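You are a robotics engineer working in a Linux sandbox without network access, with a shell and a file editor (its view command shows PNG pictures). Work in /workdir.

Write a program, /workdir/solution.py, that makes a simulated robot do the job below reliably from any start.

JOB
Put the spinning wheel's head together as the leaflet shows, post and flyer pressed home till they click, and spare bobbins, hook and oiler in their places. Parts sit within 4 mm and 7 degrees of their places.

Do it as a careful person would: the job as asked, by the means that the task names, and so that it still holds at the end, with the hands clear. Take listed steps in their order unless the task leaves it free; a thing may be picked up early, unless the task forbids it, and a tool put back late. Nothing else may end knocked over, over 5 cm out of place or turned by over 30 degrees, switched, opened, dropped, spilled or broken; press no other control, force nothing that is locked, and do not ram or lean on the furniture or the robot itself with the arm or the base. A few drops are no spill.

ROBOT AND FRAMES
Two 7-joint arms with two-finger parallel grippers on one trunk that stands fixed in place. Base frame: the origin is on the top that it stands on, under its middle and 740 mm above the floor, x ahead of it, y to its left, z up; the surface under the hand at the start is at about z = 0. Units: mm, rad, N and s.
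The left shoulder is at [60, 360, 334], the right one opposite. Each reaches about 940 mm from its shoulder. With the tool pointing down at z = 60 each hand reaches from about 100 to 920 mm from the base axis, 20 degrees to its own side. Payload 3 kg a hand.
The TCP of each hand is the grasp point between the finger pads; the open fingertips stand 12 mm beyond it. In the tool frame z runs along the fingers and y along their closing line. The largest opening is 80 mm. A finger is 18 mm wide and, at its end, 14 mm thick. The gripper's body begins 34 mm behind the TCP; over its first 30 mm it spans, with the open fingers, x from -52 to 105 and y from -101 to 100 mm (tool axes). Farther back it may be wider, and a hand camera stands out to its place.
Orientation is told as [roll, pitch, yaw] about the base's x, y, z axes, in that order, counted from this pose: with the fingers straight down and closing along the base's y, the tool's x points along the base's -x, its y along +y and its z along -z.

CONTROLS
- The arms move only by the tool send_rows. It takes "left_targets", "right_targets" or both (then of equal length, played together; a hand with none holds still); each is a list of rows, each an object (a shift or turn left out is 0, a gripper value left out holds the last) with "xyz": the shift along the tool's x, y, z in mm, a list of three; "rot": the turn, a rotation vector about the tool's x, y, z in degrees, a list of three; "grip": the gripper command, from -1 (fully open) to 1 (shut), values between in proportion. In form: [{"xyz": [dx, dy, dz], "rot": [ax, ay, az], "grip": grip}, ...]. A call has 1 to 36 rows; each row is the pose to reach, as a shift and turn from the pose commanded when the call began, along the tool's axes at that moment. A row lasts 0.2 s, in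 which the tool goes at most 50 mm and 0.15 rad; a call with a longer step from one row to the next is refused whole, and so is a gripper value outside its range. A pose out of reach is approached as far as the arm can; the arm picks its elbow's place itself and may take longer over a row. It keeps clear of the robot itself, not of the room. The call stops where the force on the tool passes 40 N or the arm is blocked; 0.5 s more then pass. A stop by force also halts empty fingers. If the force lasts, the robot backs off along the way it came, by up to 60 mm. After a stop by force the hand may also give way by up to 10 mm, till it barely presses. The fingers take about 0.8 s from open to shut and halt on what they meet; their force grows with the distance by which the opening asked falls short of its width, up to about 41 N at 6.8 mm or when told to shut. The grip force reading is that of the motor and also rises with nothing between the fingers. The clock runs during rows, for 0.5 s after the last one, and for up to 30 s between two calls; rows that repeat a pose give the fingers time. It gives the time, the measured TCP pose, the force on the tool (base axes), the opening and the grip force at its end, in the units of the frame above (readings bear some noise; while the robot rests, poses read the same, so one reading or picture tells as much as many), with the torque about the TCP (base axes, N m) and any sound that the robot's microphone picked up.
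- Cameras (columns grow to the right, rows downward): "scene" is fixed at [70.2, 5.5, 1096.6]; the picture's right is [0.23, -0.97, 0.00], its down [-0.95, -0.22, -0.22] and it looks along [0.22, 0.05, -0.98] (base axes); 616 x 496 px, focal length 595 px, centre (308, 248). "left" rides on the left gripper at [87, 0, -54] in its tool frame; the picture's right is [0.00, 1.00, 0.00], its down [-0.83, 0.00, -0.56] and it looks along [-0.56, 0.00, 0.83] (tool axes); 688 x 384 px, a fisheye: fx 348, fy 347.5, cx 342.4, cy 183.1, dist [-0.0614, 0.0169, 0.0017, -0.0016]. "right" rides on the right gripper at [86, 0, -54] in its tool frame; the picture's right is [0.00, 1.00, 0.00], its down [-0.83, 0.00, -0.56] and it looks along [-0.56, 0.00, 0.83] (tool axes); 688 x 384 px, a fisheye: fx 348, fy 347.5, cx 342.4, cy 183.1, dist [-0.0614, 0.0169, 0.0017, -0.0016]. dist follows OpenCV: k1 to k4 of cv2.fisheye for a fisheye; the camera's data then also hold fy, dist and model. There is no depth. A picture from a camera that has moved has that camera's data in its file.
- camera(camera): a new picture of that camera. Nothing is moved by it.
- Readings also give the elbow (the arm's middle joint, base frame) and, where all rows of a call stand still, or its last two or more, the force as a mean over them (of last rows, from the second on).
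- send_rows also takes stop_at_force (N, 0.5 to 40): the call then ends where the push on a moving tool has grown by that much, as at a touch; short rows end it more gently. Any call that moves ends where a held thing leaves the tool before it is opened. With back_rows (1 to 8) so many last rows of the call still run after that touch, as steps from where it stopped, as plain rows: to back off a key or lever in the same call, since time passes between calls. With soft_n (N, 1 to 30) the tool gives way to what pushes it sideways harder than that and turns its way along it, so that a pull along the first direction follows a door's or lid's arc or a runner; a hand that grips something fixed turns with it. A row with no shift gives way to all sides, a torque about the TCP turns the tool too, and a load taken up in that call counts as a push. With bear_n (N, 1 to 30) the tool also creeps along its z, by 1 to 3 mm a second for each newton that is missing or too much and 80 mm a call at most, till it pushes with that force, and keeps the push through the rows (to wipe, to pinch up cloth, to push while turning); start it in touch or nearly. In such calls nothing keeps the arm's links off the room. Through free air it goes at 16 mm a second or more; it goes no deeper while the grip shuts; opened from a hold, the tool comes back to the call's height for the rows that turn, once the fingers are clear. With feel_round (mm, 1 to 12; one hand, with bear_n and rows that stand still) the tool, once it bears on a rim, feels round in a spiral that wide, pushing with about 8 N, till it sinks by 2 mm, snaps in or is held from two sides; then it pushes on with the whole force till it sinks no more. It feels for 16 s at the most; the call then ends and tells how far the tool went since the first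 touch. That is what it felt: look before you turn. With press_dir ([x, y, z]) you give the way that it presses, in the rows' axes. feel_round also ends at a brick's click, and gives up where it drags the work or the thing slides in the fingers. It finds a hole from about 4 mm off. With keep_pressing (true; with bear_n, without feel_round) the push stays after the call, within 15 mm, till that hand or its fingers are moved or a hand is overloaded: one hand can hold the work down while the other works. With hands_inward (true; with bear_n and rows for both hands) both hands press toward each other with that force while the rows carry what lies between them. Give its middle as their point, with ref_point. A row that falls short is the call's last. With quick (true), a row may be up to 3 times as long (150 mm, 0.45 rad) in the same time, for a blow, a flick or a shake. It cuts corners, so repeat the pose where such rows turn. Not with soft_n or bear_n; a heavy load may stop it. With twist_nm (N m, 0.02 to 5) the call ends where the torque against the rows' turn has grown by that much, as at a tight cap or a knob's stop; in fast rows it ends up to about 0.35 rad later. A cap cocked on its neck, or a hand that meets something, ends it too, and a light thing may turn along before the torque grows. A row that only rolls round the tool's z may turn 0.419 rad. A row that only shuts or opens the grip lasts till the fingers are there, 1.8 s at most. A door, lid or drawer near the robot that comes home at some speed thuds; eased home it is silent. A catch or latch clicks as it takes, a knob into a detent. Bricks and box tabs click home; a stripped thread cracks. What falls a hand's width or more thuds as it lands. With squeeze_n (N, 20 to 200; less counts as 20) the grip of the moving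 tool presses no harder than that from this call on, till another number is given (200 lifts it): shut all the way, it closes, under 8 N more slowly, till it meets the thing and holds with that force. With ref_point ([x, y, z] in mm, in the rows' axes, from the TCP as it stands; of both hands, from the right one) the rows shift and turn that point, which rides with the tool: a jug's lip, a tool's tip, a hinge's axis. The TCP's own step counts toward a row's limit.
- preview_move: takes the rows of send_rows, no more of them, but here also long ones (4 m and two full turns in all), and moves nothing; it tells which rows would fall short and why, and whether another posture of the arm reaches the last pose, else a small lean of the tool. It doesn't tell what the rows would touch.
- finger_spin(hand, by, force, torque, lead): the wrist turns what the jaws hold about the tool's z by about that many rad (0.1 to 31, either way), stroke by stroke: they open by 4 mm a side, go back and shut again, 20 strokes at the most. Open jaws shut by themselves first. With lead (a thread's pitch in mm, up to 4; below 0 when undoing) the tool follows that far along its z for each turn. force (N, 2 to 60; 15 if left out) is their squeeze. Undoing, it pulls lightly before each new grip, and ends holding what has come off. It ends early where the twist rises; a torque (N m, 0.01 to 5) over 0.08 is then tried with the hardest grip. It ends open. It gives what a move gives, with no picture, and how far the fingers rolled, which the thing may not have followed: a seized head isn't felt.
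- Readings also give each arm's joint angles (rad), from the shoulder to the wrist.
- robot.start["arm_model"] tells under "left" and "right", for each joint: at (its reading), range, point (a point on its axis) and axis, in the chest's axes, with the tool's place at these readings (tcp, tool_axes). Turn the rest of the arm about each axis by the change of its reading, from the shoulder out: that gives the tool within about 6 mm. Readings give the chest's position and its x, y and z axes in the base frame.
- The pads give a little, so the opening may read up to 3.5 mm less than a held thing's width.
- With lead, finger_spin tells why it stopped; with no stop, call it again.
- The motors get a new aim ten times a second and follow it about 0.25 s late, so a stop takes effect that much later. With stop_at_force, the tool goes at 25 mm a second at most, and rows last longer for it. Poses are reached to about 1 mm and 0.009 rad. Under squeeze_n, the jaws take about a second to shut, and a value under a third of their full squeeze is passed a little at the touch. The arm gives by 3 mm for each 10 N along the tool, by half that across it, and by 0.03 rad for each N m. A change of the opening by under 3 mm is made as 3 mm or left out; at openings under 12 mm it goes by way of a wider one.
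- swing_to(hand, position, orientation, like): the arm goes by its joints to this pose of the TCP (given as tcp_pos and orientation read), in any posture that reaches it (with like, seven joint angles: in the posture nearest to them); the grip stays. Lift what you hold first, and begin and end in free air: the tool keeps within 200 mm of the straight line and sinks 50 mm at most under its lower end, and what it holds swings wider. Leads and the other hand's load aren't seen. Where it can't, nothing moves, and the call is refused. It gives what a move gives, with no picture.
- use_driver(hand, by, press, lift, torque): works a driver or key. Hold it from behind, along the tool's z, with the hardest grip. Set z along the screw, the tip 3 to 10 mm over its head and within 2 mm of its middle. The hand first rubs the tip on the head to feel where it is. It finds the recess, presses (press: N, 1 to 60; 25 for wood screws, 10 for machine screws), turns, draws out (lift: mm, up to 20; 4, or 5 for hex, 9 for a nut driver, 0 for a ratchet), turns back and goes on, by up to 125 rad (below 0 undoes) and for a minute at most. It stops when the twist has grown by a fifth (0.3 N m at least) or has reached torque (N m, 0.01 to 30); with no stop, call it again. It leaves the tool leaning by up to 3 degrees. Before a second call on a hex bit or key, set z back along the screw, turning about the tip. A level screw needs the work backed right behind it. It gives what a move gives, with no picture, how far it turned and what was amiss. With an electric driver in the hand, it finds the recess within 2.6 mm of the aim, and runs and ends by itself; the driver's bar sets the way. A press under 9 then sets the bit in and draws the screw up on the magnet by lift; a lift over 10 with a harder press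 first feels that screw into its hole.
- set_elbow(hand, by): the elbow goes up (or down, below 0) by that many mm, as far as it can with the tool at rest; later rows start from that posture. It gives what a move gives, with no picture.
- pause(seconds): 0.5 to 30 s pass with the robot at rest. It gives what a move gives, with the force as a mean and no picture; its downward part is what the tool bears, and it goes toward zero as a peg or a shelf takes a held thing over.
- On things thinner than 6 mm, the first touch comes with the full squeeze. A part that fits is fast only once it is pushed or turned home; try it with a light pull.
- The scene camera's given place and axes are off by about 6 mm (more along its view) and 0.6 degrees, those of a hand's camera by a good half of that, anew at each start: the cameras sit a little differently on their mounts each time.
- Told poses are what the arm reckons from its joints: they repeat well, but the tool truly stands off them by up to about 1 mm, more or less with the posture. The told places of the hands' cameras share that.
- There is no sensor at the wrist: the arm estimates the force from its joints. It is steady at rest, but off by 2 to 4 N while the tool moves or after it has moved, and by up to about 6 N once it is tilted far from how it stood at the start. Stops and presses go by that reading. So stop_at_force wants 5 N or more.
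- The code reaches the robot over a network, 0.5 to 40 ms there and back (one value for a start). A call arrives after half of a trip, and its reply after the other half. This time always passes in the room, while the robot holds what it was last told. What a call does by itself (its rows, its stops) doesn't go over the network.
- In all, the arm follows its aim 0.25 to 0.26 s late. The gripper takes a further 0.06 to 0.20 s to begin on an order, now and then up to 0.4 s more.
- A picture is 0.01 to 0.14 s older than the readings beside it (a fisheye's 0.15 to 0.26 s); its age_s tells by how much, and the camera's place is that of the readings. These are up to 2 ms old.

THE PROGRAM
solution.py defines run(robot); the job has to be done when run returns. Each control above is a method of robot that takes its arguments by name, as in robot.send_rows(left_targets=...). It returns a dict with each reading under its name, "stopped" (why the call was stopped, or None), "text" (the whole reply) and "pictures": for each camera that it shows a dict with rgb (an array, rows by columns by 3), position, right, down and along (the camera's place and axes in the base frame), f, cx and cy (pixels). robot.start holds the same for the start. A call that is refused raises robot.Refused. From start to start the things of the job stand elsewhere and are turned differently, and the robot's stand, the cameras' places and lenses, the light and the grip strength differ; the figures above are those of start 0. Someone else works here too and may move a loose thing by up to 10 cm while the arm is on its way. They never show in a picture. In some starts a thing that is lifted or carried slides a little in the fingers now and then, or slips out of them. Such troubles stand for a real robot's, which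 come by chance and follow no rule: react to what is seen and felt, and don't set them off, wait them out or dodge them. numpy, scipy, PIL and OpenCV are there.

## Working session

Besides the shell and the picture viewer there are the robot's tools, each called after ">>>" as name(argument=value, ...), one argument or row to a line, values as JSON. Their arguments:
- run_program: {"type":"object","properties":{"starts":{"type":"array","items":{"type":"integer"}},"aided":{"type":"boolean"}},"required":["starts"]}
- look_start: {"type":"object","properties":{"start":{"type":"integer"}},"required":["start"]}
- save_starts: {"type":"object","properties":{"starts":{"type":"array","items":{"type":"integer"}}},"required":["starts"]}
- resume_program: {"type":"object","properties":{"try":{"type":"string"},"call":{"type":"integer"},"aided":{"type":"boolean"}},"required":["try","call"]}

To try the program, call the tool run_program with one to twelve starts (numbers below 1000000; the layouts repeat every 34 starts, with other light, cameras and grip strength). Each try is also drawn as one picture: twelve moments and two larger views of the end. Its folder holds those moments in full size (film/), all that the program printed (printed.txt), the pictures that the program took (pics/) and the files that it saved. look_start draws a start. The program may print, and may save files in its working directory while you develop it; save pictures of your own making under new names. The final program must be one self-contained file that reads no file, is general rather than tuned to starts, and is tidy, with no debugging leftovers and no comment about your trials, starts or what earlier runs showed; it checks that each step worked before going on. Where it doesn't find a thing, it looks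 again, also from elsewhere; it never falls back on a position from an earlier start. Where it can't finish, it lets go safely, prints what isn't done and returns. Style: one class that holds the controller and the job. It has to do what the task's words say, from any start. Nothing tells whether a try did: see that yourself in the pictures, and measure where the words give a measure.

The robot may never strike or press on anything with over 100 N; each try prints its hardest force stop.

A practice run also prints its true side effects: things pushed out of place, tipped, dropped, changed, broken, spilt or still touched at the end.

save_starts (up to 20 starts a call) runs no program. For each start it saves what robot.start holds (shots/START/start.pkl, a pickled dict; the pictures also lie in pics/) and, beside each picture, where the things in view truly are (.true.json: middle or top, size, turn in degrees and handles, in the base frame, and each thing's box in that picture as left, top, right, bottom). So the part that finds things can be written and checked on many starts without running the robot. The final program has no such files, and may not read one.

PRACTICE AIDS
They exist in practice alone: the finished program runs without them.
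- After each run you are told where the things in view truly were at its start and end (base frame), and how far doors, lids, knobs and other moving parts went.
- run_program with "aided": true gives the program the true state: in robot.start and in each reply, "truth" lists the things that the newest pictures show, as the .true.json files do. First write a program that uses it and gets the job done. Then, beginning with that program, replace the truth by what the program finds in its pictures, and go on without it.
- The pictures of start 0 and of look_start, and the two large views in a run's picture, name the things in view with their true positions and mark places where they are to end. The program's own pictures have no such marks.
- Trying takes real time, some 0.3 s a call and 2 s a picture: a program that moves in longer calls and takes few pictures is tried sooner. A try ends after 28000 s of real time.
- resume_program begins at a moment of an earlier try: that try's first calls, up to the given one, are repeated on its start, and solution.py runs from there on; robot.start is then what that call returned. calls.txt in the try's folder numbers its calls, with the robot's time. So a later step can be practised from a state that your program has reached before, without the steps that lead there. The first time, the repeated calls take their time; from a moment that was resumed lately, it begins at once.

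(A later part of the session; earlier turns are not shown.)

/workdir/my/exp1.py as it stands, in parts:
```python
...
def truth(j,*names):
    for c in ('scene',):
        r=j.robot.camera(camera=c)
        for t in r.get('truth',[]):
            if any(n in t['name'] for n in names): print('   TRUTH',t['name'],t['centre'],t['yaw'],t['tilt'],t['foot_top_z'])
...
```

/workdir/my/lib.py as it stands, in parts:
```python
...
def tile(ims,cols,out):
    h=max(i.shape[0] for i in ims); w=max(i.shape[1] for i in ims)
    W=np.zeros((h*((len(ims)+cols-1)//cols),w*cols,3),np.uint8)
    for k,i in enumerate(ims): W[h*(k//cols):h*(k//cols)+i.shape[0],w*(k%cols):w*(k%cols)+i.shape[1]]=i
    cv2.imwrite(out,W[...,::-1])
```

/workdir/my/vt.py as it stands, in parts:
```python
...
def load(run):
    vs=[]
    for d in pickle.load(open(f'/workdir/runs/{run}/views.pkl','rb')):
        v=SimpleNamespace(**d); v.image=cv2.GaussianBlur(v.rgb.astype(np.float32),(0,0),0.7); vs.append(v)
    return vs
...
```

```bash
cd /workdir/my; cat src/5_job.py src/6_see.py src/7_handle.py
```

```text
# ---------------------------------------------------------------- the job

MOUNT_SIGMA = np.array([3, 3, 3, 0.006, 0.006, 0.006])
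TOOL_SIGMA = np.array([0.4, 0.4, 0.4, 0.0008, 0.0008, 0.0008])
RESTING = np.array([0.0, -0.5, -1.2, 2.05, -0.5, 1.4, -0.8])
TIGHTEST_ELBOW = 3.0
JOINT_WEIGHT = np.array([1.0, 1.0, 0.8, 0.8, 0.4, 0.4, 0.25])

Station = namedtuple('Station', 'arm path joints cost index')


class Setback(Exception):
    """A step could not be planned, or did not work."""


class Job:
    def __init__(self, robot):
        self.robot = robot
        self.random = np.random.default_rng(0)
        self.mount = {camera: np.eye(4) for camera in HANDS + ('scene',)}
        self.at = {}
        self.keep_out = []
        self.arms = {}
        for hand in HANDS:
            model = robot.start['arm_model'][hand]
            low, high = np.array(model['range']).T
            high[3] = min(high[3], TIGHTEST_ELBOW)
            self.arms[hand] = SimpleNamespace(
                hand=hand, sign=JOINT_SIGN[hand], low=low, high=high, aim=None, load=None, grip=None,
                shoulder=np.add(model['point'][0], robot.start['chest position']))
        self.note(robot.start)

    # ------------------------------------------------------------ the controls

    def note(self, reply):
        """Take over the readings of a reply."""
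        self.reply = reply
        for hand, arm in self.arms.items():
            arm.tool = shift(*reply[hand + '_tcp_pos'])
            arm.tool[:3, :3] = Rotation.from_euler('xyz', reply[hand + '_orientation']).as_matrix() @ POINTING_DOWN
            arm.joints = np.array(reply[hand + '_joint angles'])
            arm.width = reply[hand + '_gripper_width']
            arm.force = np.array(reply.get(hand + '_mean force', reply[hand + '_wrist_force']))
            if arm.aim is None:
                arm.aim = arm.tool

    def other(self, arm):
        return self.arms[HANDS[arm.hand == 'left']]

    def send(self, arm, poses, step=30.0, **options):
        """Run the tool along straight lines through the poses; tell why it stopped early, if it did."""
        poses = subdivide([arm.aim] + list(poses), step, 7.0)
        for i in range(0, len(poses), 35):
            changes = [untwist(inverse(arm.aim) @ T) for T in poses[i:i + 35]]
            rows = [{'xyz': c[:3].tolist(), 'rot': np.degrees(c[3:]).tolist()} for c in changes + changes[-1:]]
            self.note(self.robot.send_rows(**{arm.hand + '_targets': rows}, **options))
            arm.aim = poses[i:i + 35][-1]
            if self.reply['stopped'] or np.linalg.norm(spot(arm.aim) - spot(arm.tool)) > 8:
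                arm.aim = arm.tool
                return self.reply['stopped'] or 'fell short'
        return None

    def jaws(self, arm, width, **options):
        self.note(self.robot.send_rows(**{arm.hand + '_targets': [{'grip': 1 - width / 40}] * 2}, **options))

    def swing(self, arm, joints):
        tool = link_poses(arm, joints)[0, 6]
        self.note(self.robot.swing_to(
            hand=arm.hand, position=spot(tool).tolist(), like=joints.tolist(),
            orientation=Rotation.from_matrix(tool[:3, :3] @ POINTING_DOWN).as_euler('xyz').tolist()))
        arrived = not self.reply['stopped'] and np.linalg.norm(spot(tool) - spot(arm.tool)) < 8
        arm.aim = arm.tool
        if not arrived:
            raise Setback(f'the {arm.hand} arm was stopped on its way')

    # ------------------------------------------------------------ keeping clear

    def obstacles(self, without=()):
        things = [(T, MODELS[name].solids) for name, T in self.at.items() if name not in without]
        return pack([(np.eye(4), ROOM + self.keep_out)] + things)

    def tool_balls(self, width, load=None, grip=None):
        """Balls in the tool's frame that cover the hand and what it holds."""
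        balls = [HAND_BALLS, finger_balls(width)]
        if load:
            held = fill(MODELS[load].solids, 9)
            balls.append(np.c_[carry(grip, held[:, :3]), held[:, 3]])
        return np.vstack(balls)

    def hull(self, links, extra=np.zeros((0, 4))):
        """Coarse balls of a whole arm with its hand: centres for each posture, and radii."""
        hand = np.vstack([HAND_HULL, extra])
        return np.concatenate([arm_balls(links), carry(links[:, 6], hand[:, :3])], 1), np.r_[ARM_BALLS[:, 4], hand[:, 3]]

    def arm_gaps(self, arm, links, solids, partner=None, extra=np.zeros((0, 4))):
        """Least gap of an arm's links to the things, to itself and to the other arm in the postures `partner`."""
        centres, radii = self.hull(links, extra)
        link = np.r_[ARM_LINK, np.full(len(radii) - len(ARM_LINK), 7)]
        moving, upper, lower = (link > 1) & (link < 7), link < 3, link > 4
        gaps = np.minimum(clearance(solids, centres[:, moving], radii[moving]),
                          ball_gaps(centres[:, upper], radii[upper], centres[:, lower], radii[lower]))
        gaps = np.minimum(gaps, clearance(FEET, centres[:, lower], radii[lower]))
        forearm = (link == 4) & (np.r_[ARM_BALLS[:, 3], np.zeros(len(radii) - len(ARM_LINK))] < -100)
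        gaps = np.minimum(gaps, 15 + ball_gaps(centres[:, forearm], radii[forearm], centres[:, link == 7], radii[link == 7]))
        if partner is not None:
            for others in self.hull(link_poses(self.other(arm), partner))[0]:
                gaps = np.minimum(gaps, ball_gaps(centres, radii, others[None], radii[:len(others)]) - 20)
        return gaps

    def stations(self, arm, paths, costs, balls, solids, margin=2.0, partner=RESTING):
        """The clear and reachable ones among tool paths (n, k, 4, 4), each with a posture to begin in, the best first."""
        costs = np.array(costs, float)
        for k in reversed(range(paths.shape[1])):
            live = np.flatnonzero(np.isfinite(costs))
            gap = clearance(solids, carry(paths[live, k], balls[:, :3]), balls[:, 3], margin + 10)
            costs[live] += np.where(gap > margin, 3 / paths.shape[1] * (1 - (gap - margin) / 10) ** 2, np.inf)
        for k in {0, paths.shape[1] - 1}:
            live = np.flatnonzero(np.isfinite(costs))
            q, room = postures(arm, paths[live, k], 36)
            costs[live] += 0.15 * np.where(room > 0.04, strain(arm, q), np.inf).min(1)
        live, middle, rated = np.flatnonzero(np.isfinite(costs)), (2 * paths.shape[1]) // 3, []
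        q, room = postures(arm, paths[live, middle])
        awkward = np.where(room > 0.06, strain(arm, q), np.inf)
        for _ in range(4 if len(paths) > 100 else 8):
            rows = np.flatnonzero(np.isfinite(awkward).any(1))
            if not len(rows):
                break
            index = np.argmin(awkward[rows], 1)
            trial = q[rows, index]
            gap = self.arm_gaps(arm, link_poses(arm, trial), solids, partner)
            rating = (costs[live[rows]] + awkward[rows, index] + 2 * (1 - gap / 40) ** 2
                      + 0.2 * np.linalg.norm((trial - arm.joints) * JOINT_WEIGHT, axis=1))
            rated += [(rating[i], live[rows[i]], trial[i]) for i in np.flatnonzero(gap > 7)]
            awkward[rows] = np.where(np.abs(q[rows] - trial[:, None]).max(-1) < 0.3, np.inf, awkward[rows])
        done = set()
        for cost, i, joints in sorted(rated, key=lambda r: r[0])[:30]:
            joints = None if i in done else self.lead_in(arm, paths[i], middle, joints, solids, partner)
            if joints is not None:
                done.add(i)
                yield Station(arm, paths[i], joints, cost, i)

    def lead_in(self, arm, path, middle, joints, solids, partner):
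        """The posture at a path's first pose from which the arm runs clear along it, by way of the given posture."""
        for q in (relax(arm, joints), joints):
            ways = [follow(arm, q, [part[0]] + subdivide(part, 25)) for part in (path[middle:], path[middle::-1])]
            if all(way is not None for way in ways):
                way = np.vstack(ways)
                if np.minimum(way - arm.low, arm.high - way).min() > 0.04:
                    if self.arm_gaps(arm, link_poses(arm, way), solids, partner).min() > 5:
                        return way[-1]
        return None

    def route(self, arm, goal, partner):
        """Postures that lead clear of everything from where the arm is to the goal, or None."""
        solids, balls = self.obstacles(), self.tool_balls(arm.width, arm.load, arm.grip)
        extra = balls[len(HAND_BALLS) + len(finger_balls(0)):][::6] + (0, 0, 0, 8)
        ends = link_poses(arm, [arm.joints, goal])[:, 6]

        def measure(joints):
            links = link_poses(arm, joints)
            centres = carry(links[:, 6], balls[:, :3])
            gap = np.minimum(clearance(solids, centres, balls[:, 3], 30), self.arm_gaps(arm, links, solids, partner, extra))
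            return gap, (centres[..., 2] - balls[:, 3]).min(1), links[:, 6]

        end_gap, end_height, _ = measure([arm.joints, goal])

        def free(joints):
            gap, height, tools = measure(joints)
            away = np.linalg.norm(spot(tools)[:, None] - spot(ends), axis=-1)
            needed = np.minimum((end_gap - 2 + 0.1 * away).min(1), 25)
            return (gap > needed) & (height > np.minimum((end_height - 10 + 0.25 * away).min(1), 140))

        def joined(a, b):
            count = int(np.sum(np.abs(b - a) * JOINT_WEIGHT) * 16) + 3
            between_them = np.linspace(a, b, count)[1:-1]
            return all(free(between_them[i::4]).all() for i in (2, 0, 1, 3) if i < len(between_them))

        nodes = [arm.joints, goal, RESTING]
        for q, tool in zip(nodes[:2], ends):
            for rise in (shift(z=240) @ tool, shift(z=120) @ tool @ shift(z=-120)):
                way = follow(arm, q, subdivide([tool, rise], 60))
                nodes += [] if way is None else list(way)
        blocked, open_edges = set(), set()
        for attempt in range(6):
            if attempt:
                pairs = np.array(nodes)[self.random.integers(min(len(nodes), 12), size=(2, 70))]
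                share = self.random.random((70, 1))
                nodes += list(pairs[0] * share + pairs[1] * (1 - share) + self.random.normal(0, 0.15 + 0.12 * attempt, (70, 7)))
            fresh = np.clip(nodes[2:], arm.low + 0.06, arm.high - 0.06)
            nodes = nodes[:2] + list(fresh[free(fresh)])
            points = np.array(nodes) * JOINT_WEIGHT
            for _ in range(60):
                lengths = np.linalg.norm(points[:, None] - points, axis=-1) ** 1.15 + 0.6
                for a, b in blocked:
                    lengths[a, b] = lengths[b, a] = 0
                before = dijkstra(lengths, indices=1, return_predecessors=True)[1]
                if before[0] < 0:
                    break
                chain = [0]
                while chain[-1] != 1:
                    chain.append(before[chain[-1]])
                for edge in zip(chain, chain[1:]):
                    if edge not in open_edges:
                        (open_edges if joined(nodes[edge[0]], nodes[edge[1]]) else blocked).add(edge)
                        if edge in blocked:
                            break
                else:
                    return [nodes[i] for i in chain[1:]]
        return None

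    def travel(self, arm, way):
        """Swing through postures, in pieces that each keep the tool near a straight line."""
        for goal in way:
            start = arm.joints
            for count in range(1, 9):
                tips = spot(link_poses(arm, np.linspace(start, goal, 4 * count + 1))[:, 6])
                pieces = np.array([tips[4 * i:4 * i + 5] for i in range(count)])
                chords = np.linspace(pieces[:, 0], pieces[:, 4], 5, axis=1)
                sinks = pieces[:, [0, 4], 2].min(1) - pieces[..., 2].min(1)
                if np.linalg.norm(pieces - chords, axis=-1).max() < 110 and sinks.max() < 30:
                    break
            for joints in np.linspace(start, goal, count + 1)[1:]:
                self.swing(arm, joints)

    def park(self, arm):
        if np.abs(arm.joints - RESTING).max() > 0.25:
            way = self.route(arm, RESTING, self.other(arm).joints)
            if way is None:
                raise Setback(f'the {arm.hand} arm has no clear way back')
            self.travel(arm, way)

    def go(self, station, beside=False):
        """Bring an arm to the start of a station; the other arm makes room unless it works beside it."""
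        arm, other = station.arm, self.other(station.arm)
        if not beside:
            way = np.vstack([np.linspace(arm.joints, station.joints, 8), follow(arm, station.joints, station.path)])
            if ball_gaps(*self.hull(link_poses(arm, way)), *self.hull(link_poses(other, other.joints))).min() < 90:
                self.park(other)
        way = self.route(arm, station.joints, other.joints)
        try:
            self.travel(arm, way or [])
        except self.robot.Refused:
            return False
        return way is not None

    def reach(self, stations, beside=False):
        """Go to the first of the stations that there is a way to."""
        for _, station in zip(range(4), stations):
            if self.go(station, beside):
                return station
        raise Setback('there is no clear way there')
    # ------------------------------------------------------------ seeing

    def snap(self, camera):
        """Take a picture, and keep with it how the hands stood."""
        view = read_picture(self.robot.camera(camera=camera)['pictures'][camera])
        view.camera = camera
        if camera in HANDS:
            self.arms[camera].tool = view.told @ inverse(CAMERA_MOUNT)
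        view.tools = {hand: arm.tool for hand, arm in self.arms.items()}
        view.holds = {hand: (arm.width, arm.load, arm.grip) for hand, arm in self.arms.items()}
        view.links = {hand: link_poses(arm, arm.joints) for hand, arm in self.arms.items()}
        return view

    def blockers(self, view, without=()):
        """The solids that may hide something in a view."""
        placed = [(np.eye(4), ROOM[2:])] + [(T, MODELS[name].solids) for name, T in self.at.items() if name not in without]
        for hand, (width, load, grip) in view.holds.items():
            if 'fingers' not in without:
                placed.append((view.tools[hand], HAND_BODY + finger_solids(width + 1)))
            if load and load not in without:
                placed.append((view.tools[hand] @ grip, MODELS[load].solids))
            if hand != view.camera:
                placed += [(shift(*c), [rod(-r, r, r, 'robot')]) for c, r in zip(arm_balls(view.links[hand])[0], ARM_BALLS[:, 4])]
        return pack(placed)

    def viewpoints(self, arms, points, distance, without=(), unlike=(), facing=None, partner=RESTING):
        """Stations from which a hand's camera sees the points, from another side than the views `unlike`."""
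        middle = points.mean(0)
        sides = [Z] + [spot(turn(Z, a + e) @ turn(Y, e), Z) for e in (20, 38, 56) for a in range(0, 360, 30)]
        eyes = np.array([frame(middle + d * side, -side, X + 0.01 * Y) @ turn(Z, roll) @ turn(X, -3)
                         for d in (distance, 1.3 * distance) for side in sides for roll in range(0, 360, 45)])
        tools = eyes @ inverse(CAMERA_MOUNT)
        lean = angle(tools[:, :3, 2], -Z)
        eyes, tools, lean = eyes[lean < 62], tools[lean < 62], lean[lean < 62]
        sight = spot(eyes) - middle
        costs = (lean / 60) ** 2 + 3 * (np.linalg.norm(sight, axis=1) / distance - 1)
        costs += 1.5 * (angle(sight, Z if facing is None else facing) / 60) ** 2
        for view in unlike:
            costs += 3 * np.maximum(1 - angle(sight, spot(view.told) - middle) / 45, 0)
            costs += 1.5 * np.maximum(1 - angle(tools[:, :3, 0], view.tools['left' if view.camera == 'scene' else view.camera][:3, 0]) / 100, 0)
        seen = carry(inverse(eyes), points)
        across, down = (np.degrees(np.arctan2(seen[..., i], seen[..., 2])) for i in (0, 1))
        costs += 8 * np.mean((np.abs(across) > 48) | (down < -26) | (down > 15), 1)
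        covers = self.obstacles(without)
        places, index = np.unique(spot(eyes).round(), axis=0, return_inverse=True)
        costs += 8 * np.array([hidden(covers, eye, points, 6).mean() for eye in places])[index.ravel()]
        return merge(*(self.stations(arm, tools[:, None], costs, self.tool_balls(arm.width, arm.load, arm.grip),
                                     self.obstacles(), 25, partner) for arm in arms), key=lambda station: station.cost)

    def eye(self, view):
        return view.told @ self.mount[view.camera]

    def traced(self, view, eye, model, T, blockers, spacing=1.5):
        """The visible outline of a model at a pose: points in the camera's axes, pixels, normals, runs, weights."""
        to_camera = inverse(eye) @ T
        origin = spot(inverse(to_camera))
        middle = np.mean([s.pose[:3, 3] for s in model.solids], 0)
        line = outline(model, origin, spacing * np.linalg.norm(origin - middle) / view.focal[0])
        seen = carry(to_camera, line.points)
        pixels, normals = drawn(view, seen, line.outward @ to_camera[:3, :3].T, line.along @ to_camera[:3, :3].T)
        keep = in_picture(view, pixels) & (seen[:, 2] > 10)
        keep[keep] = ~hidden(pack([(np.eye(4), model.solids)]), origin, line.points[keep], 2.5)
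        keep[keep] = ~hidden(blockers, eye[:3, 3], carry(T, line.points[keep]), 2.5)
        return SimpleNamespace(points=line.points[keep], seen=seen[keep], pixels=pixels[keep], normals=normals[keep],
                               outward=line.outward[keep], along=line.along[keep], run=line.run[keep], weight=line.weight[keep])

    def fit(self, items, views, reaches=(5, 3, 2, 1.5), calibrate=False):
        """Move the items until their outlines lie on the edges in the views."""
        cameras = sorted({view.camera for view in views}) if calibrate else []
        sigma = [item.sigma for item in items] + [MOUNT_SIGMA] * len(cameras) + [TOOL_SIGMA * (len(views) > 1)] * len(views)
        sigma = np.maximum(np.concatenate(sigma), 1e-6)
        state = np.zeros(len(sigma))
        state[6 * len(items):6 * (len(items) + len(cameras))] = np.ravel([untwist(self.mount[c]) for c in cameras])
        starts = [item.pose for item in items]
        for reach in reaches:
            rows, misses, weights, owners = [], [], [], []
            self.dbg = []
            for v, view in enumerate(views):
                wobble = 6 * (len(items) + len(cameras) + v)
                for i, item in enumerate(items):
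                    if item.only is not None and view is not item.only:
                        continue
                    rides = item.hand == view.camera
                    eye = self.eye(view) @ (np.eye(4) if rides else twist(state[wobble:wobble + 6]))
                    holder = view.tools[item.hand] if item.hand else np.eye(4)
                    line = self.traced(view, eye, item.model, holder @ item.pose, self.blockers(view, [item.name]))
                    if len(line.run) < 8:
                        continue
                    miss, clear = nearest_edges(view, line.pixels, line.normals, line.run, reach)
                    slope = np.stack([np.sum((project(view, line.seen + 0.1 * a) - line.pixels) * line.normals, 1)
                                      for a in (X, Y, Z)], 1) / 0.1
                    J = np.zeros((len(miss), len(state)))
                    to_axes = inverse(holder @ item.axes) @ eye
                    push = slope @ to_axes[:3, :3].T
                    J[:, 6 * i:6 * i + 6] = np.c_[push, np.cross(carry(to_axes, line.seen), push)]
                    by_camera = -np.c_[slope, np.cross(line.seen, slope)]
                    if not rides:
                        J[:, wobble:wobble + 6] = by_camera
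                    if calibrate:
                        k = 6 * (len(items) + cameras.index(view.camera))
                        J[:, k:k + 6] = by_camera
                    rows.append(J)
                    misses.append(miss)
                    weights.append(np.c_[line.weight, clear])
                    owners.append(np.full(len(miss), i))
                    self.dbg.append((v, i, line, miss, clear, slope))
            if not rows:
                for item in items:
                    item.support, item.count, item.spread = 0.0, 0, item.sigma
                return
            J, miss, weight, owner = (np.concatenate(a) for a in (rows, misses, weights, owners))
            change = np.zeros(len(state))
            for scale in (0.8 * reach, 0.5 * reach, 0.35 * reach, 0.3 * reach):
                w = 0.25 * weight.prod(1) / (1 + ((miss - J @ change) / scale) ** 2) ** 2
                normal = (J.T * w) @ J + np.diag(sigma ** -2)
                change = np.linalg.solve(normal, (J.T * w) @ miss - state / sigma ** 2)
            state += change
            for i, item in enumerate(items):
                item.pose = item.axes @ twist(state[6 * i:6 * i + 6]) @ inverse(item.axes) @ starts[i]
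            for c, camera in enumerate(cameras):
                self.mount[camera] = twist(state[6 * (len(items) + c):][:6])
        spread = np.sqrt(np.diag(np.linalg.inv(normal)))
        on_edge = weight.prod(1) * (np.abs(miss - J @ change) < 1.0)
        for i, item in enumerate(items):
            item.count = weight[owner == i, 0].sum()
            item.support = on_edge[owner == i].sum() / max(item.count, 1)
            item.spread = spread[6 * i:6 * i + 6]
        self.dbg_state = state
        self.dbg_spread = spread
    # ------------------------------------------------------------ picking and placing

    def place_of(self, name):
        """Where a part belongs."""
        base = self.at['base']
        post = base @ shift(*MORTISE, BASE_TOP)
        shaft = post @ shift(-18, 0, BORE) @ ALONG_X
        return {'post': post, 'spindle': shaft, 'washer': shaft @ shift(z=38.5), 'empty bobbin': shaft @ shift(z=83.5),
                'flyer': shaft @ shift(z=126), 'knob': post @ shift(z=POST_TOP),
                'inner pin': base @ shift(*PIN_HOLES[0], 69), 'outer pin': base @ shift(*PIN_HOLES[1], 69),
                'red bobbin': base @ shift(*PIN_HOLES[0], 72.5), 'green bobbin': base @ shift(*PIN_HOLES[1], 72.5),
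                'oiler': base @ shift(*OILER_HOLE, 10), 'hook': base @ shift(*HOOK_HOLE, 10)}[name]

    def tilt_costs(self, tools):
        tilt = angle(tools[:, :3, 2], -Z)
        return np.where(tilt < 100, (tilt / 70) ** 2, np.inf)

    def pick_stations(self, arm, name, hold):
        tools = np.array([self.at[name] @ turn(Z, roll) @ hold.pose for roll in PARTS[name].rolls])
        paths = np.stack([tools @ shift(z=-back) for back in (55, 35, 15, 0)] + [shift(z=40) @ tools], 1)
        return self.stations(arm, paths, self.tilt_costs(tools), self.tool_balls(min(hold.width + 14, 80)), self.obstacles(), 0.3)

    def place_stations(self, arm, name, hold, grip, partner=RESTING):
        part = PARTS[name]
        back = np.linspace(part.entry + 15, hold.early, 5) * (-1 if name == 'spindle' else 1)
        places = np.array([self.place_of(name) @ turn(Z, roll) for roll in part.rolls])
        paths = np.stack([places @ shift(z=z) @ inverse(grip) for z in back]
                         + [places @ shift(z=back[-1]) @ inverse(grip) @ shift(z=-away) for away in (20, 50)], 1)
        return self.stations(arm, paths, self.tilt_costs(paths[:, 0]), self.tool_balls(hold.width + 8),
                             self.obstacles([name]), 0.3, partner)

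    def plans(self, name):
        """Ways to take a part so that it can also be put in its place, the best first."""
        found = []
        for arm in self.arms.values():
            for hold in PARTS[name].holds:
                pick = next(self.pick_stations(arm, name, hold), None)
                place = pick and next(self.place_stations(arm, name, hold, inverse(hold.pose)), None)
                if place:
                    found.append((hold.cost + pick.cost + place.cost, hold, pick, place))
        return sorted(found, key=lambda plan: plan[0])

    def push_stations(self, arm, face, way, without, partner=RESTING):
        """Stations from which shut fingertips push the middle of a face `way` mm along its z."""
        tips = np.array([turn(Z, roll) @ turn(Y, tilt) @ shift(9 * np.sign(tilt), 0, -12)
                         for roll in ANY_ROLL for tilt in both(10, 30, 50, 70, 85)])
        paths = np.stack([shift(z=45) @ face @ shift(z=-12) @ tips] + [face @ shift(z=z) @ tips for z in np.linspace(-12, way, 4)], 1)
        return self.stations(arm, paths, 0.3 * self.tilt_costs(paths[:, 0]), self.tool_balls(0), self.obstacles(without), 3, partner)
```

```bash
cd /workdir/my; cat devjob.py exp1.py vt.py sv.py fake.py; cat ../solution.py
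```

```text
"""dev subclass: truth-based world, logging"""
import sys; sys.path.insert(0,'/workdir/my')
from sol import *
import sol, pickle, time, json
np.set_printoptions(precision=2,suppress=True,linewidth=200)
ON_SB={'spindle':shift(1,-67.5,47)@ALONG_X@shift(z=-61.3),'hook':shift(-75,2.5,6),'inner pin':shift(0,77.5,65),'outer pin':shift(75,77.5,65)}
ON_BB={'washer':shift(-85,-66.7,25)@ALONG_X,'empty bobbin':shift(12.5,-65.5,45.7)@ALONG_X,'red bobbin':shift(70,2.6,62.5),'green bobbin':shift(70,77.6,62.5),'flyer':shift(-16.8,27.3,38)@ALONG_X}
def world_of(things):
    th={t['name']:t for t in things}; W={}
    def P(t,z=0): return shift(t['centre'][0],t['centre'][1],z)@turn(Z,t['yaw'])
    if 'spinning head base' in th: W['base']=P(th['spinning head base'])
    if 'spinning head leaflet' in th: W['leaflet']=P(th['spinning head leaflet'])
    if 'spindle parts board' in th: W['spindle board']=P(th['spindle parts board'])
    elif 'blue threading hook' in th: W['spindle board']=P(th['blue threading hook'])@shift(75,-2)
    if 'bobbin board' in th: W['bobbin board']=P(th['bobbin board'])
    elif 'red wool bobbin' in th: W['bobbin board']=P(th['red wool bobbin'])@shift(-70,-9)
    for b,on in (('spindle board',ON_SB),('bobbin board',ON_BB)):
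        if b in W: W.update({n:W[b]@T for n,T in on.items()})
    if 'bearing post' in th:
        t=th['bearing post']; W['post']=P(t,18)@turn(Z,180)@ALONG_X@shift(z=-50.5) if t['tilt'] else P(t,24)
    if 'tension knob' in th:
        t=th['tension knob']; W['knob']=P(t,11)@ALONG_X@shift(z=-2) if t['tilt'] else P(t,18)
    if 'yellow oiler' in th: W['oiler']=P(th['yellow oiler'])
    return W
def layout(n):
    th=[]
    for c in ['scene','left','right']: th+=json.load(open(f'/workdir/shots/{n}/pics/000_{c}.true.json'))['things']
    return world_of(th)
class Timed:
    def __init__(s,r): s.truths=[]; s.r=r; s.t={}; s.start=r.start; s.Refused=r.Refused
    def __getattr__(s,n):
        def f(**k):
            t=time.time()
            try:
                r=getattr(s.r,n)(**k)
                if n=='camera' and 'truth' in r: s.truths.append(r['truth'])
                return r
            finally: a=s.t.setdefault(n,[0,0]); a[0]+=1; a[1]+=time.time()-t
        return f
class Dev(Job):
    def __init__(s,robot):
        s.views=[]; s.t0=time.time(); s.tag=''
        super().__init__(Timed(robot))
    def snap(s,camera):
        v=super().snap(camera); v.tag=s.tag; v.at=dict(s.at); v.clock=s.reply['clock']; v.mount=dict(s.mount); s.views.append(v); return v
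    def swing(s,arm,joints):
        try: super().swing(arm,joints)
        except s.robot.Refused as e:
            o=s.other(arm); way=np.linspace(arm.joints,joints,9)
            print('REFUSED',e,arm.hand,arm.joints.tolist(),np.round(joints,3).tolist(),o.joints.tolist(),ball_gaps(*s.hull(link_poses(arm,way)),*s.hull(link_poses(o,o.joints))),s.arm_gaps(arm,link_poses(arm,way),s.obstacles()))
            c=untwist(inverse(arm.aim)@link_poses(arm,joints)[0,6])
            print(s.robot.preview_move(**{arm.hand+'_targets':[{'xyz':c[:3].tolist(),'rot':np.degrees(c[3:]).tolist()}]})['text'])
            raise
    def save(s):
        print('real',round(time.time()-s.t0),'cpu',round(time.process_time()),{k:(v[0],round(v[1])) for k,v in s.robot.t.items()})
        pickle.dump([{k:x for k,x in vars(v).items() if k not in('image','maps')} for v in s.views],open('views.pkl','wb'))
from devjob import *
def say(j,arm,what):
    r=j.reply; h=arm.hand
    print('%-14s t=%.1f stop=%s aim-tool'%(what,r['clock'],r['stopped']),spot(arm.aim)-spot(arm.tool),'F',arm.force,'tq',np.array(r[h+'_ft_torque']),'w',arm.width,'gf',r[h+'_grip_force'],{k:v for k,v in r.items() if 'sound' in k or 'heard' in k},flush=True)
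def press(j,arm,way,force,rows=5,**k):
    d=arm.aim[:3,:3].T@way
    j.note(j.robot.send_rows(**{arm.hand+'_targets':[{'xyz':[0,0,0]}]*rows},bear_n=force,press_dir=d.tolist(),**k)); print('   TEXT',[l for l in j.reply['text'].split('\n') if not l.startswith(('left','right','chest','clock'))])
    arm.aim=arm.tool
def take(j,name,plan):
    c,hold,pick,place=plan; arm=pick.arm; j.tag=name
    print('== take',name,arm.hand,round(c,1),'hold',hold.pose[:3,3],hold.pose[:3,2],hold.pose[:3,0],hold.width)
    j.jaws(arm,min(hold.width+14,80))
    assert j.go(pick)
    j.snap(arm.hand)
    j.send(arm,[pick.path[2]]); say(j,arm,'near'); arm.aim=arm.tool
    j.send(arm,[pick.path[3]],stop_at_force=10); say(j,arm,'at')
    j.jaws(arm,0,squeeze_n=PARTS[name].squeeze); say(j,arm,'shut')
    arm.load=name; arm.grip=inverse(arm.tool)@j.at.pop(name)
    j.snap(arm.hand)
    j.send(arm,[pick.path[4]]); say(j,arm,'lifted')
    j.snap(arm.hand)
    arm.grip=inverse(hold.pose)
    return arm,hold
def where(j,arm,goal): return untwist(inverse(goal)@arm.tool@arm.grip)*(1,1,1,57.3,57.3,57.3)
def truth(j,*names):
    for c in ('scene',):
        r=j.robot.camera(camera=c)
        for t in r.get('truth',[]):
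            if any(n in t['name'] for n in names): print('   TRUTH',t['name'],t['centre'],t['yaw'],t['tilt'],t['foot_top_z'])
from vt import item
def begin(robot,run=None):
    if 'arm_model' not in robot.start: robot.start['arm_model']=pickle.load(open('/workdir/shots/0/start.pkl','rb'))['arm_model']
    j=Dev(robot); c=pickle.load(open('/workdir/my/cal10.pkl','rb')); j.at=c['at']; j.mount=c['mount']
    if run:
        c=pickle.load(open(f'/workdir/runs/{run}/state.pkl','rb')); j.at=c['at']
        for h,(l,g) in c['loads'].items(): j.arms[h].load,j.arms[h].grip=l,g
    return j
def end(j):
    j.save(); pickle.dump({'at':j.at,'loads':{h:(a.load,a.grip) for h,a in j.arms.items()}},open('state.pkl','wb'))
def pts(j,n): return carry(j.at[n],fill(MODELS[n].solids,30)[:,:3])
def refit(j,views,sigmas,reaches=(5,3,2,1.5)):
    its=[]
    for n,s in sigmas.items():
        a=[a for a in j.arms.values() if a.load==n]
        its.append(item(n,a[0].grip,s,hand=a[0].hand,axes=np.eye(4)) if a else item(n,j.at[n],s,axes=j.at[n]))
    old=[i.pose for i in its]; j.fit(its,views,reaches)
    for i,o in zip(its,old):
        print('   fit',i.name,untwist(inverse(o)@i.pose)*(1,1,1,57.3,57.3,57.3),'sup %.2f n %d'%(i.support,i.count),i.spread*(1,1,1,57.3,57.3,57.3))
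        if i.hand: j.arms[i.hand].grip=i.pose
        else: j.at[i.name]=i.pose
def look(j,hands,points,d,k=1,without=(),facing=None,beside=False):
    vs=[]
    for i in range(k):
        kw={'partner':j.other(j.arms[hands[0]]).joints} if beside else {}
        st=j.reach(j.viewpoints([j.arms[h] for h in hands],points,d,without,vs,facing,**kw),beside); vs.append(j.snap(st.arm.hand))
    return vs
def nearest_roll(goal,grip,ref):
    return min([goal@turn(Z,r) for r in np.arange(0,360,.5)],key=lambda T:-np.trace((T@inverse(grip))[:3,:3].T@ref[:3,:3]))
def thread(j,name,arm,hold,z_home,lead,sig):
    st=j.reach(j.place_stations(arm,name,hold,arm.grip)); say(j,arm,'over')
    goal=nearest_roll(j.at['spindle']@shift(z=z_home),arm.grip,st.path[0]); entry=SHAFT-z_home+lead
    def to(z): return goal@shift(z=z)@inverse(arm.grip)
    def show(): print('      at',spot(inverse(goal)@arm.tool@arm.grip)-(0,0,entry),(inverse(goal)@arm.tool@arm.grip)[:2,2]*57.3)
    j.send(arm,[to(entry+8)]); say(j,arm,'8'); show(); arm.aim=arm.tool
    v=j.snap(arm.hand); refit(j,[v],{name:sig},(3,2,1.5))
    j.send(arm,[to(entry+3)]); say(j,arm,'3'); show(); j.snap(arm.hand)
    j.send(arm,[to(entry-10)],step=2,stop_at_force=6); say(j,arm,'in10'); show(); j.snap(arm.hand); truth(j,'whorl')
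    j.send(arm,[to(hold.early+.5)],step=5,stop_at_force=6); say(j,arm,'in'); show(); j.snap(arm.hand)
    j.jaws(arm,hold.width+10); say(j,arm,'open'); j.at[name]=arm.tool@arm.grip; arm.load=None
    j.send(arm,[arm.aim@shift(z=-50)]); j.snap(arm.hand)
    truth(j,'head base','whorl',name)
"""offline vision test helpers"""
import sys; sys.path.insert(0,'/workdir/my')
from sol import *
import sol, pickle, time
from lib import tile, rmat
np.set_printoptions(precision=3,suppress=True,linewidth=200)
def view_of(l):
    v=read_picture(l['pic']); v.camera=l['hand']; st=l['st']; v.tools={}
    for h in HANDS:
        T=shift(*st[h+'_tcp_pos']); T[:3,:3]=rmat(st[h+'_orientation']); v.tools[h]=T
    if v.camera in HANDS: v.tools[v.camera]=v.told@inverse(CAMERA_MOUNT)
    v.widths={h:st[h+'_gripper_width'] for h in HANDS}; v.rgb=l['pic']['rgb']
    return v
def item(name,T,sigma=(5,5,0,0,0,.05),hand=None,only=None,model=None,axes=None):
    return SimpleNamespace(name=name,model=model or MODELS[name],pose=T,hand=hand,only=only,sigma=np.array(sigma,float),axes=shift(*T[:3,3]) if axes is None else axes)
def overlay(job,views,idx,scale=2,crop=None,pad=15,only=None):
    ims=[]
    for v in idx:
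        im=cv2.resize(np.clip(views[v].rgb*1.25,0,255).astype(np.uint8),None,fx=scale,fy=scale,interpolation=cv2.INTER_CUBIC); allp=[]
        for vv,i,line,miss,clear,slope in job.dbg:
            if vv!=v or (only is not None and i not in only): continue
            allp.append(line.pixels)
            for p,m,c in list(zip(line.pixels,miss,clear))[::2]:
                q=((p+.5)*scale).astype(int)
                im[q[1]-(scale>2):q[1]+1,q[0]-(scale>2):q[0]+1]=(0,255,0) if abs(m)<1 and c>.3 else (0,200,255)
        if crop and allp:
            p=np.vstack(allp); a=np.maximum(p.min(0)-pad,0)*scale; b=(p.max(0)+pad)*scale
            im=im[int(a[1]):int(b[1]),int(a[0]):int(b[0])]
        ims.append(im[::-1,::-1] if views[v].lens is not None else im)
    return ims
def chains(job,i):
    acc={}
    for vv,ii,line,miss,clear,slope in job.dbg:
        if ii!=i: continue
        mm=miss/np.linalg.norm(slope,axis=1)
        for r in np.unique(line.run):
            k=(line.run==r)&(clear>.4)&(line.weight>.9)
            if k.sum()>5: acc.setdefault(tuple(np.round(line.points[line.run==r][:,2].mean(keepdims=True)).astype(int))+(int(r),),[]).append(np.median(mm[k]))
    print({(int(k[0]),k[1]):'%.2f(%d)'%(np.median(v),len(v)) for k,v in sorted(acc.items())})
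def load(run):
    vs=[]
    for d in pickle.load(open(f'/workdir/runs/{run}/views.pkl','rb')):
        v=SimpleNamespace(**d); v.image=cv2.GaussianBlur(v.rgb.astype(np.float32),(0,0),0.7); vs.append(v)
    return vs
def job(n):
    from fake import Fake, layout
    f=Fake(n%34); j=Job(f); f.job=j; j.at=layout(n%34); return j
"""sv.py run idx,idx [cols] : views with model overlays as believed at the time"""
from vt import *
run=sys.argv[1]; vs=load(run); idx=[int(i) for i in sys.argv[2].split(',')] if len(sys.argv)>2 else range(len(vs))
j=job(int(run.split('start')[1])); ims=[]
print([(i,v.camera[0],v.tag,round(v.clock)) for i,v in enumerate(vs)] if len(vs)<30 else len(vs))
for i in [i for i in idx if i<len(vs)]:
    v=vs[i]; j.at=dict(v.at); j.mount=v.mount
    im=np.clip(v.rgb*1.35,0,255).astype(np.uint8).copy()
    if len(sys.argv)<5:
        P=dict(j.at); P.update({l:v.tools[h]@g for h,(w,l,g) in v.holds.items() if l})
        for n,T in P.items():
            if 'board' in n or n=='leaflet': continue
            l=j.traced(v,j.eye(v),MODELS[n],T,j.blockers(v,[n]),4)
            for p in l.pixels.round().astype(int): im[p[1],p[0]]=(0,255,255)
    im=np.ascontiguousarray(im[::-1,::-1] if v.lens is not None else im); cv2.putText(im,'%d %s'%(i,v.camera),(5,15),0,.5,(255,255,255),1); ims.append(im)
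tile(ims,int(sys.argv[3]) if len(sys.argv)>3 else 2,'v.png')
"""kinematic fake robot for offline planning tests"""
from devjob import *
import pickle
class Fake:
    class Refused(Exception): pass
    def __init__(s,n):
        s.start=pickle.load(open(f'/workdir/shots/{n}/start.pkl','rb')); s.r=dict(s.start); s.job=None; s.log=[]
    def put(s,hand,q):
        arm=s.job.arms[hand]; T=link_poses(arm,q)[0,6]
        s.r=dict(s.r); s.r[hand+'_tcp_pos']=spot(T); s.r[hand+'_orientation']=Rotation.from_matrix(T[:3,:3]@POINTING_DOWN).as_euler('xyz'); s.r[hand+'_joint angles']=np.array(q); s.r['stopped']=None
    def swing_to(s,hand,position,orientation,like):
        s.put(hand,like); s.log.append(('swing',hand)); return s.r
    def send_rows(s,**k):
        s.log.append(('rows',))
        for hand in HANDS:
            rows=k.get(hand+'_targets')
            if rows:
                arm=s.job.arms[hand]; T0=link_poses(arm,arm.joints)[0,6]
                way=follow(arm,arm.joints,[T0@twist(np.r_[r.get('xyz',[0,0,0]),np.radians(r.get('rot',[0,0,0]))]) for r in rows])
                s.put(hand,way[-1])
                if 'grip' in rows[-1]: s.r[hand+'_gripper_width']=40*(1-rows[-1]['grip'])
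        return s.r
import sys; sys.path.insert(0,'/workdir/my')
from exp1 import *
def run(robot):
    j=Dev(robot); T={}
    j.keep_out=[box((0,800),(-2000,2000),(0,170),'unknown'),box((470,800),(-2000,2000),(0,280),'unknown')]
    def snap(c):
        j.snap(c)
    try:
        for hand,y,roll in (('left',450,180),('left',100,0),('left',780,180),('right',-100,0),('right',-450,180)):
            arm=j.arms[hand]
            opts=[(dx,h,r) for dx in (0,40,80) for h in (470,520) for r in (0,20,-20)]
            tools=np.array([frame((330+dx,y,h),-Z,Y)@turn(Z,roll+r)@inverse(CAMERA_MOUNT) for dx,h,r in opts])
            st=j.reach(j.stations(arm,tools[:,None],[dx/40+(h-470)/50+abs(r)/10 for dx,h,r in opts],j.tool_balls(80),j.obstacles(),20))
            j.snap(hand); print(hand,opts[st.index],j.reply['clock'])
            if y==780: j.park(arm)
        j.park(arm); j.snap('scene')
    finally: j.save(); pickle.dump(j.robot.truths,open('truth.pkl','wb'))
```

```bash
cd /workdir/my; ls ../runs; python3 sv.py 018_start34 0,1,2,3,4,5 2 x
```

```text
002_start1
004_start0
005_start0
006_start0
007_start0
008_start0
009_start0
010_start0
011_start0
012_start0
013_start0
014_start0
015_start0
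016_start0
017_start0
018_start34
018_start35
018_start36
018_start37
018_start38
018_start39
018_start40
018_start41
018_start42
018_start43
018_start44
018_start45
[(0, 'l', '', 5), (1, 'l', '', 11), (2, 'l', '', 16), (3, 'r', '', 22), (4, 'r', '', 28), (5, 's', '', 32)]
```

View /workdir/my/v.png

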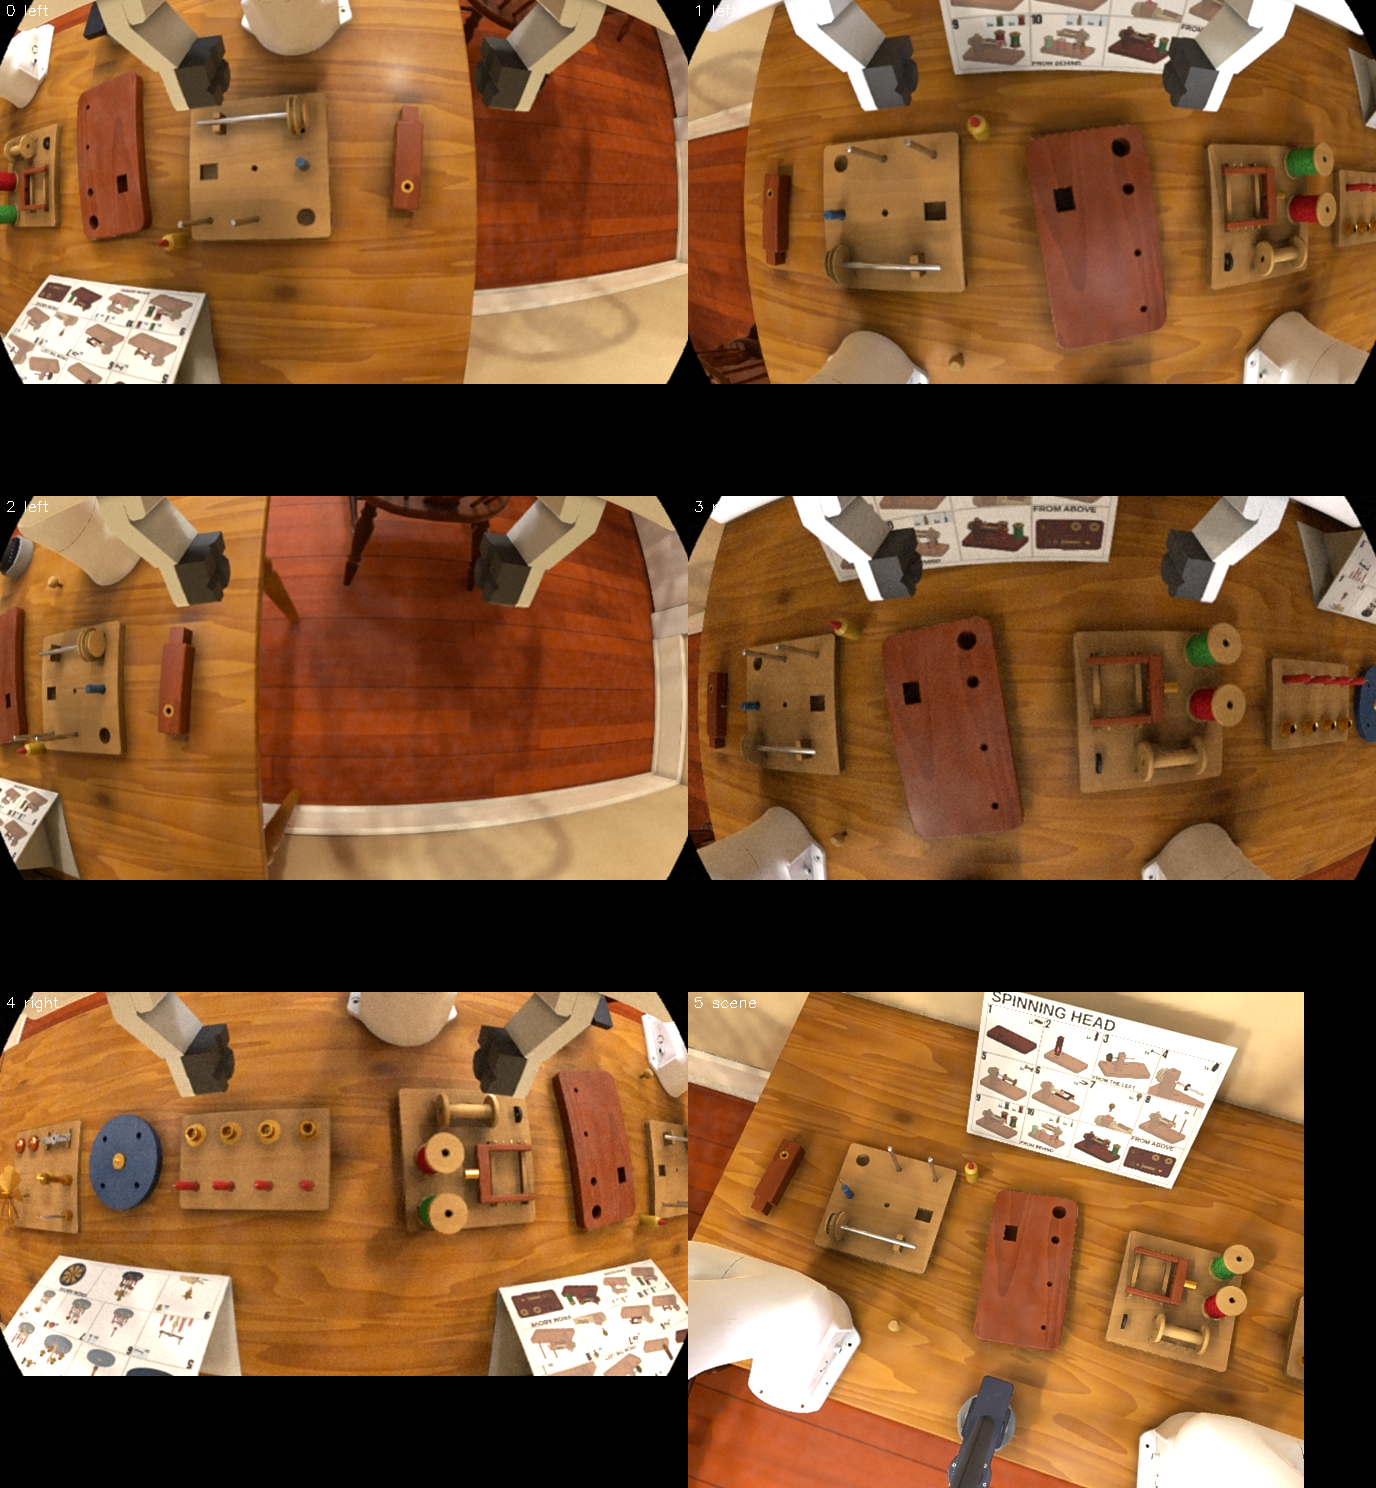

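```bash
cd /workdir/my; cat > c1.py <<'E'
from vt import *
from devjob import world_of
import matplotlib; matplotlib.use('Agg'); import matplotlib.pyplot as plt
E
python3 c1.py; cat > c2.py <<'E'
from vt import *
ims=[]
for s in range(34,46):
    vs=load(f'018_start{s}'); ims.append(cv2.resize(vs[5].rgb,None,fx=.62,fy=.62,interpolation=cv2.INTER_AREA))
tile(ims,4,'v.png')
t=pickle.load(open('/workdir/runs/018_start34/truth.pkl','rb'))
print(sorted({x['name'] for v in t for x in v})); print(t[5][0])
E
python3 c2.py; cat lib.py | head -40
```

```text
['bearing post', 'blue chime base', 'blue threading hook', 'bobbin board', 'brass candle cup', 'empty bobbin', 'green wool bobbin', 'leather washer', 'red chime candle', 'red wool bobbin', 'spinning head base', 'spinning head leaflet', 'steel bell bracket', 'steel bobbin pin', 'tension knob', 'whorl spindle', 'wooden flyer', 'yellow oiler']
{'name': 'spinning head base', 'centre': [284.0, 15.0, 15.0], 'size': [290.0, 160.0, 30.0], 'yaw': -171.0, 'tilt': 0, 'foot_top_z': [0.0, 30.0]}
import numpy as np, cv2, pickle
from scipy.spatial.transform import Rotation as Rot
R0=np.diag([-1.,1,-1])
def rmat(o): return Rot.from_euler('xyz',o).as_matrix()@R0
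def Rz(d): return Rot.from_euler('z',d,degrees=True).as_matrix()
class Cam:
    def __init__(s,p,corr=None):
        s.rgb=p['rgb']; s.R=np.array([p['right'],p['down'],p['along']],float).T
        u,_,vt=np.linalg.svd(s.R); s.R=u@vt
        s.c=np.array(p['position'],float)
        if corr is not None:
            s.c=s.c+s.R@corr[:3]; s.R=s.R@Rot.from_rotvec(corr[3:6]).as_matrix()
        s.f=np.array([p['f'],p.get('fy',p['f'])]); s.pp=np.array([p['cx'],p['cy']],float); s.k=p.get('dist') if p.get('model')=='fisheye' else None
        if corr is not None and len(corr)>6:
            s.f=s.f*(1+corr[6]); s.pp=s.pp+corr[7:9]
    def proj(s,P):
        q=(np.asarray(P,float)-s.c)@s.R
        if s.k is None: return q[...,:2]/q[...,2:]*s.f+s.pp
        r=np.hypot(q[...,0],q[...,1])+1e-12; t=np.arctan2(r,q[...,2]); t2=t*t; k=s.k
        td=t*(1+t2*(k[0]+t2*(k[1]+t2*(k[2]+t2*k[3]))))
        return q[...,:2]*(td/r)[...,None]*s.f+s.pp
    def ray(s,uv):
        m=(np.asarray(uv,float)-s.pp)/s.f
        if s.k is None: d=np.concatenate([m,np.ones_like(m[...,:1])],-1)
        else:
            td=np.linalg.norm(m,axis=-1)+1e-12; t=td.copy(); k=s.k
            for _ in range(12):
                t2=t*t; t=td/(1+t2*(k[0]+t2*(k[1]+t2*(k[2]+t2*k[3]))))
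            d=np.concatenate([m*(np.sin(t)/td)[...,None],np.cos(t)[...,None]],-1)
        d=d@s.R.T
        return d/np.linalg.norm(d,axis=-1,keepdims=True)
    def hit(s,uv,z):
        d=s.ray(uv); return s.c+d*((z-s.c[2])/d[...,2])[...,None]
    def rect(s,o,ex,ey,xr,yr,res):
        xs=np.arange(xr[0],xr[1],res); ys=np.arange(yr[1],yr[0],-res)
        P=np.array(o,float)+xs[None,:,None]*np.array(ex)+ys[:,None,None]*np.array(ey)
        uv=s.proj(P).astype(np.float32)
        return cv2.remap(s.rgb,uv[...,0],uv[...,1],cv2.INTER_CUBIC),xs,ys
def grid(im,xs,ys,step=10,gain=1.3):
    im=np.clip(im*gain,0,255).astype(np.uint8).copy(); res=xs[1]-xs[0]Traceback (most recent call last):
  File "/workdir/my/c1.py", line 3, in <module>
    import matplotlib; matplotlib.use('Agg'); import matplotlib.pyplot as plt
    ^^^^^^^^^^^^^^^^^
ModuleNotFoundError: No module named 'matplotlib'
```

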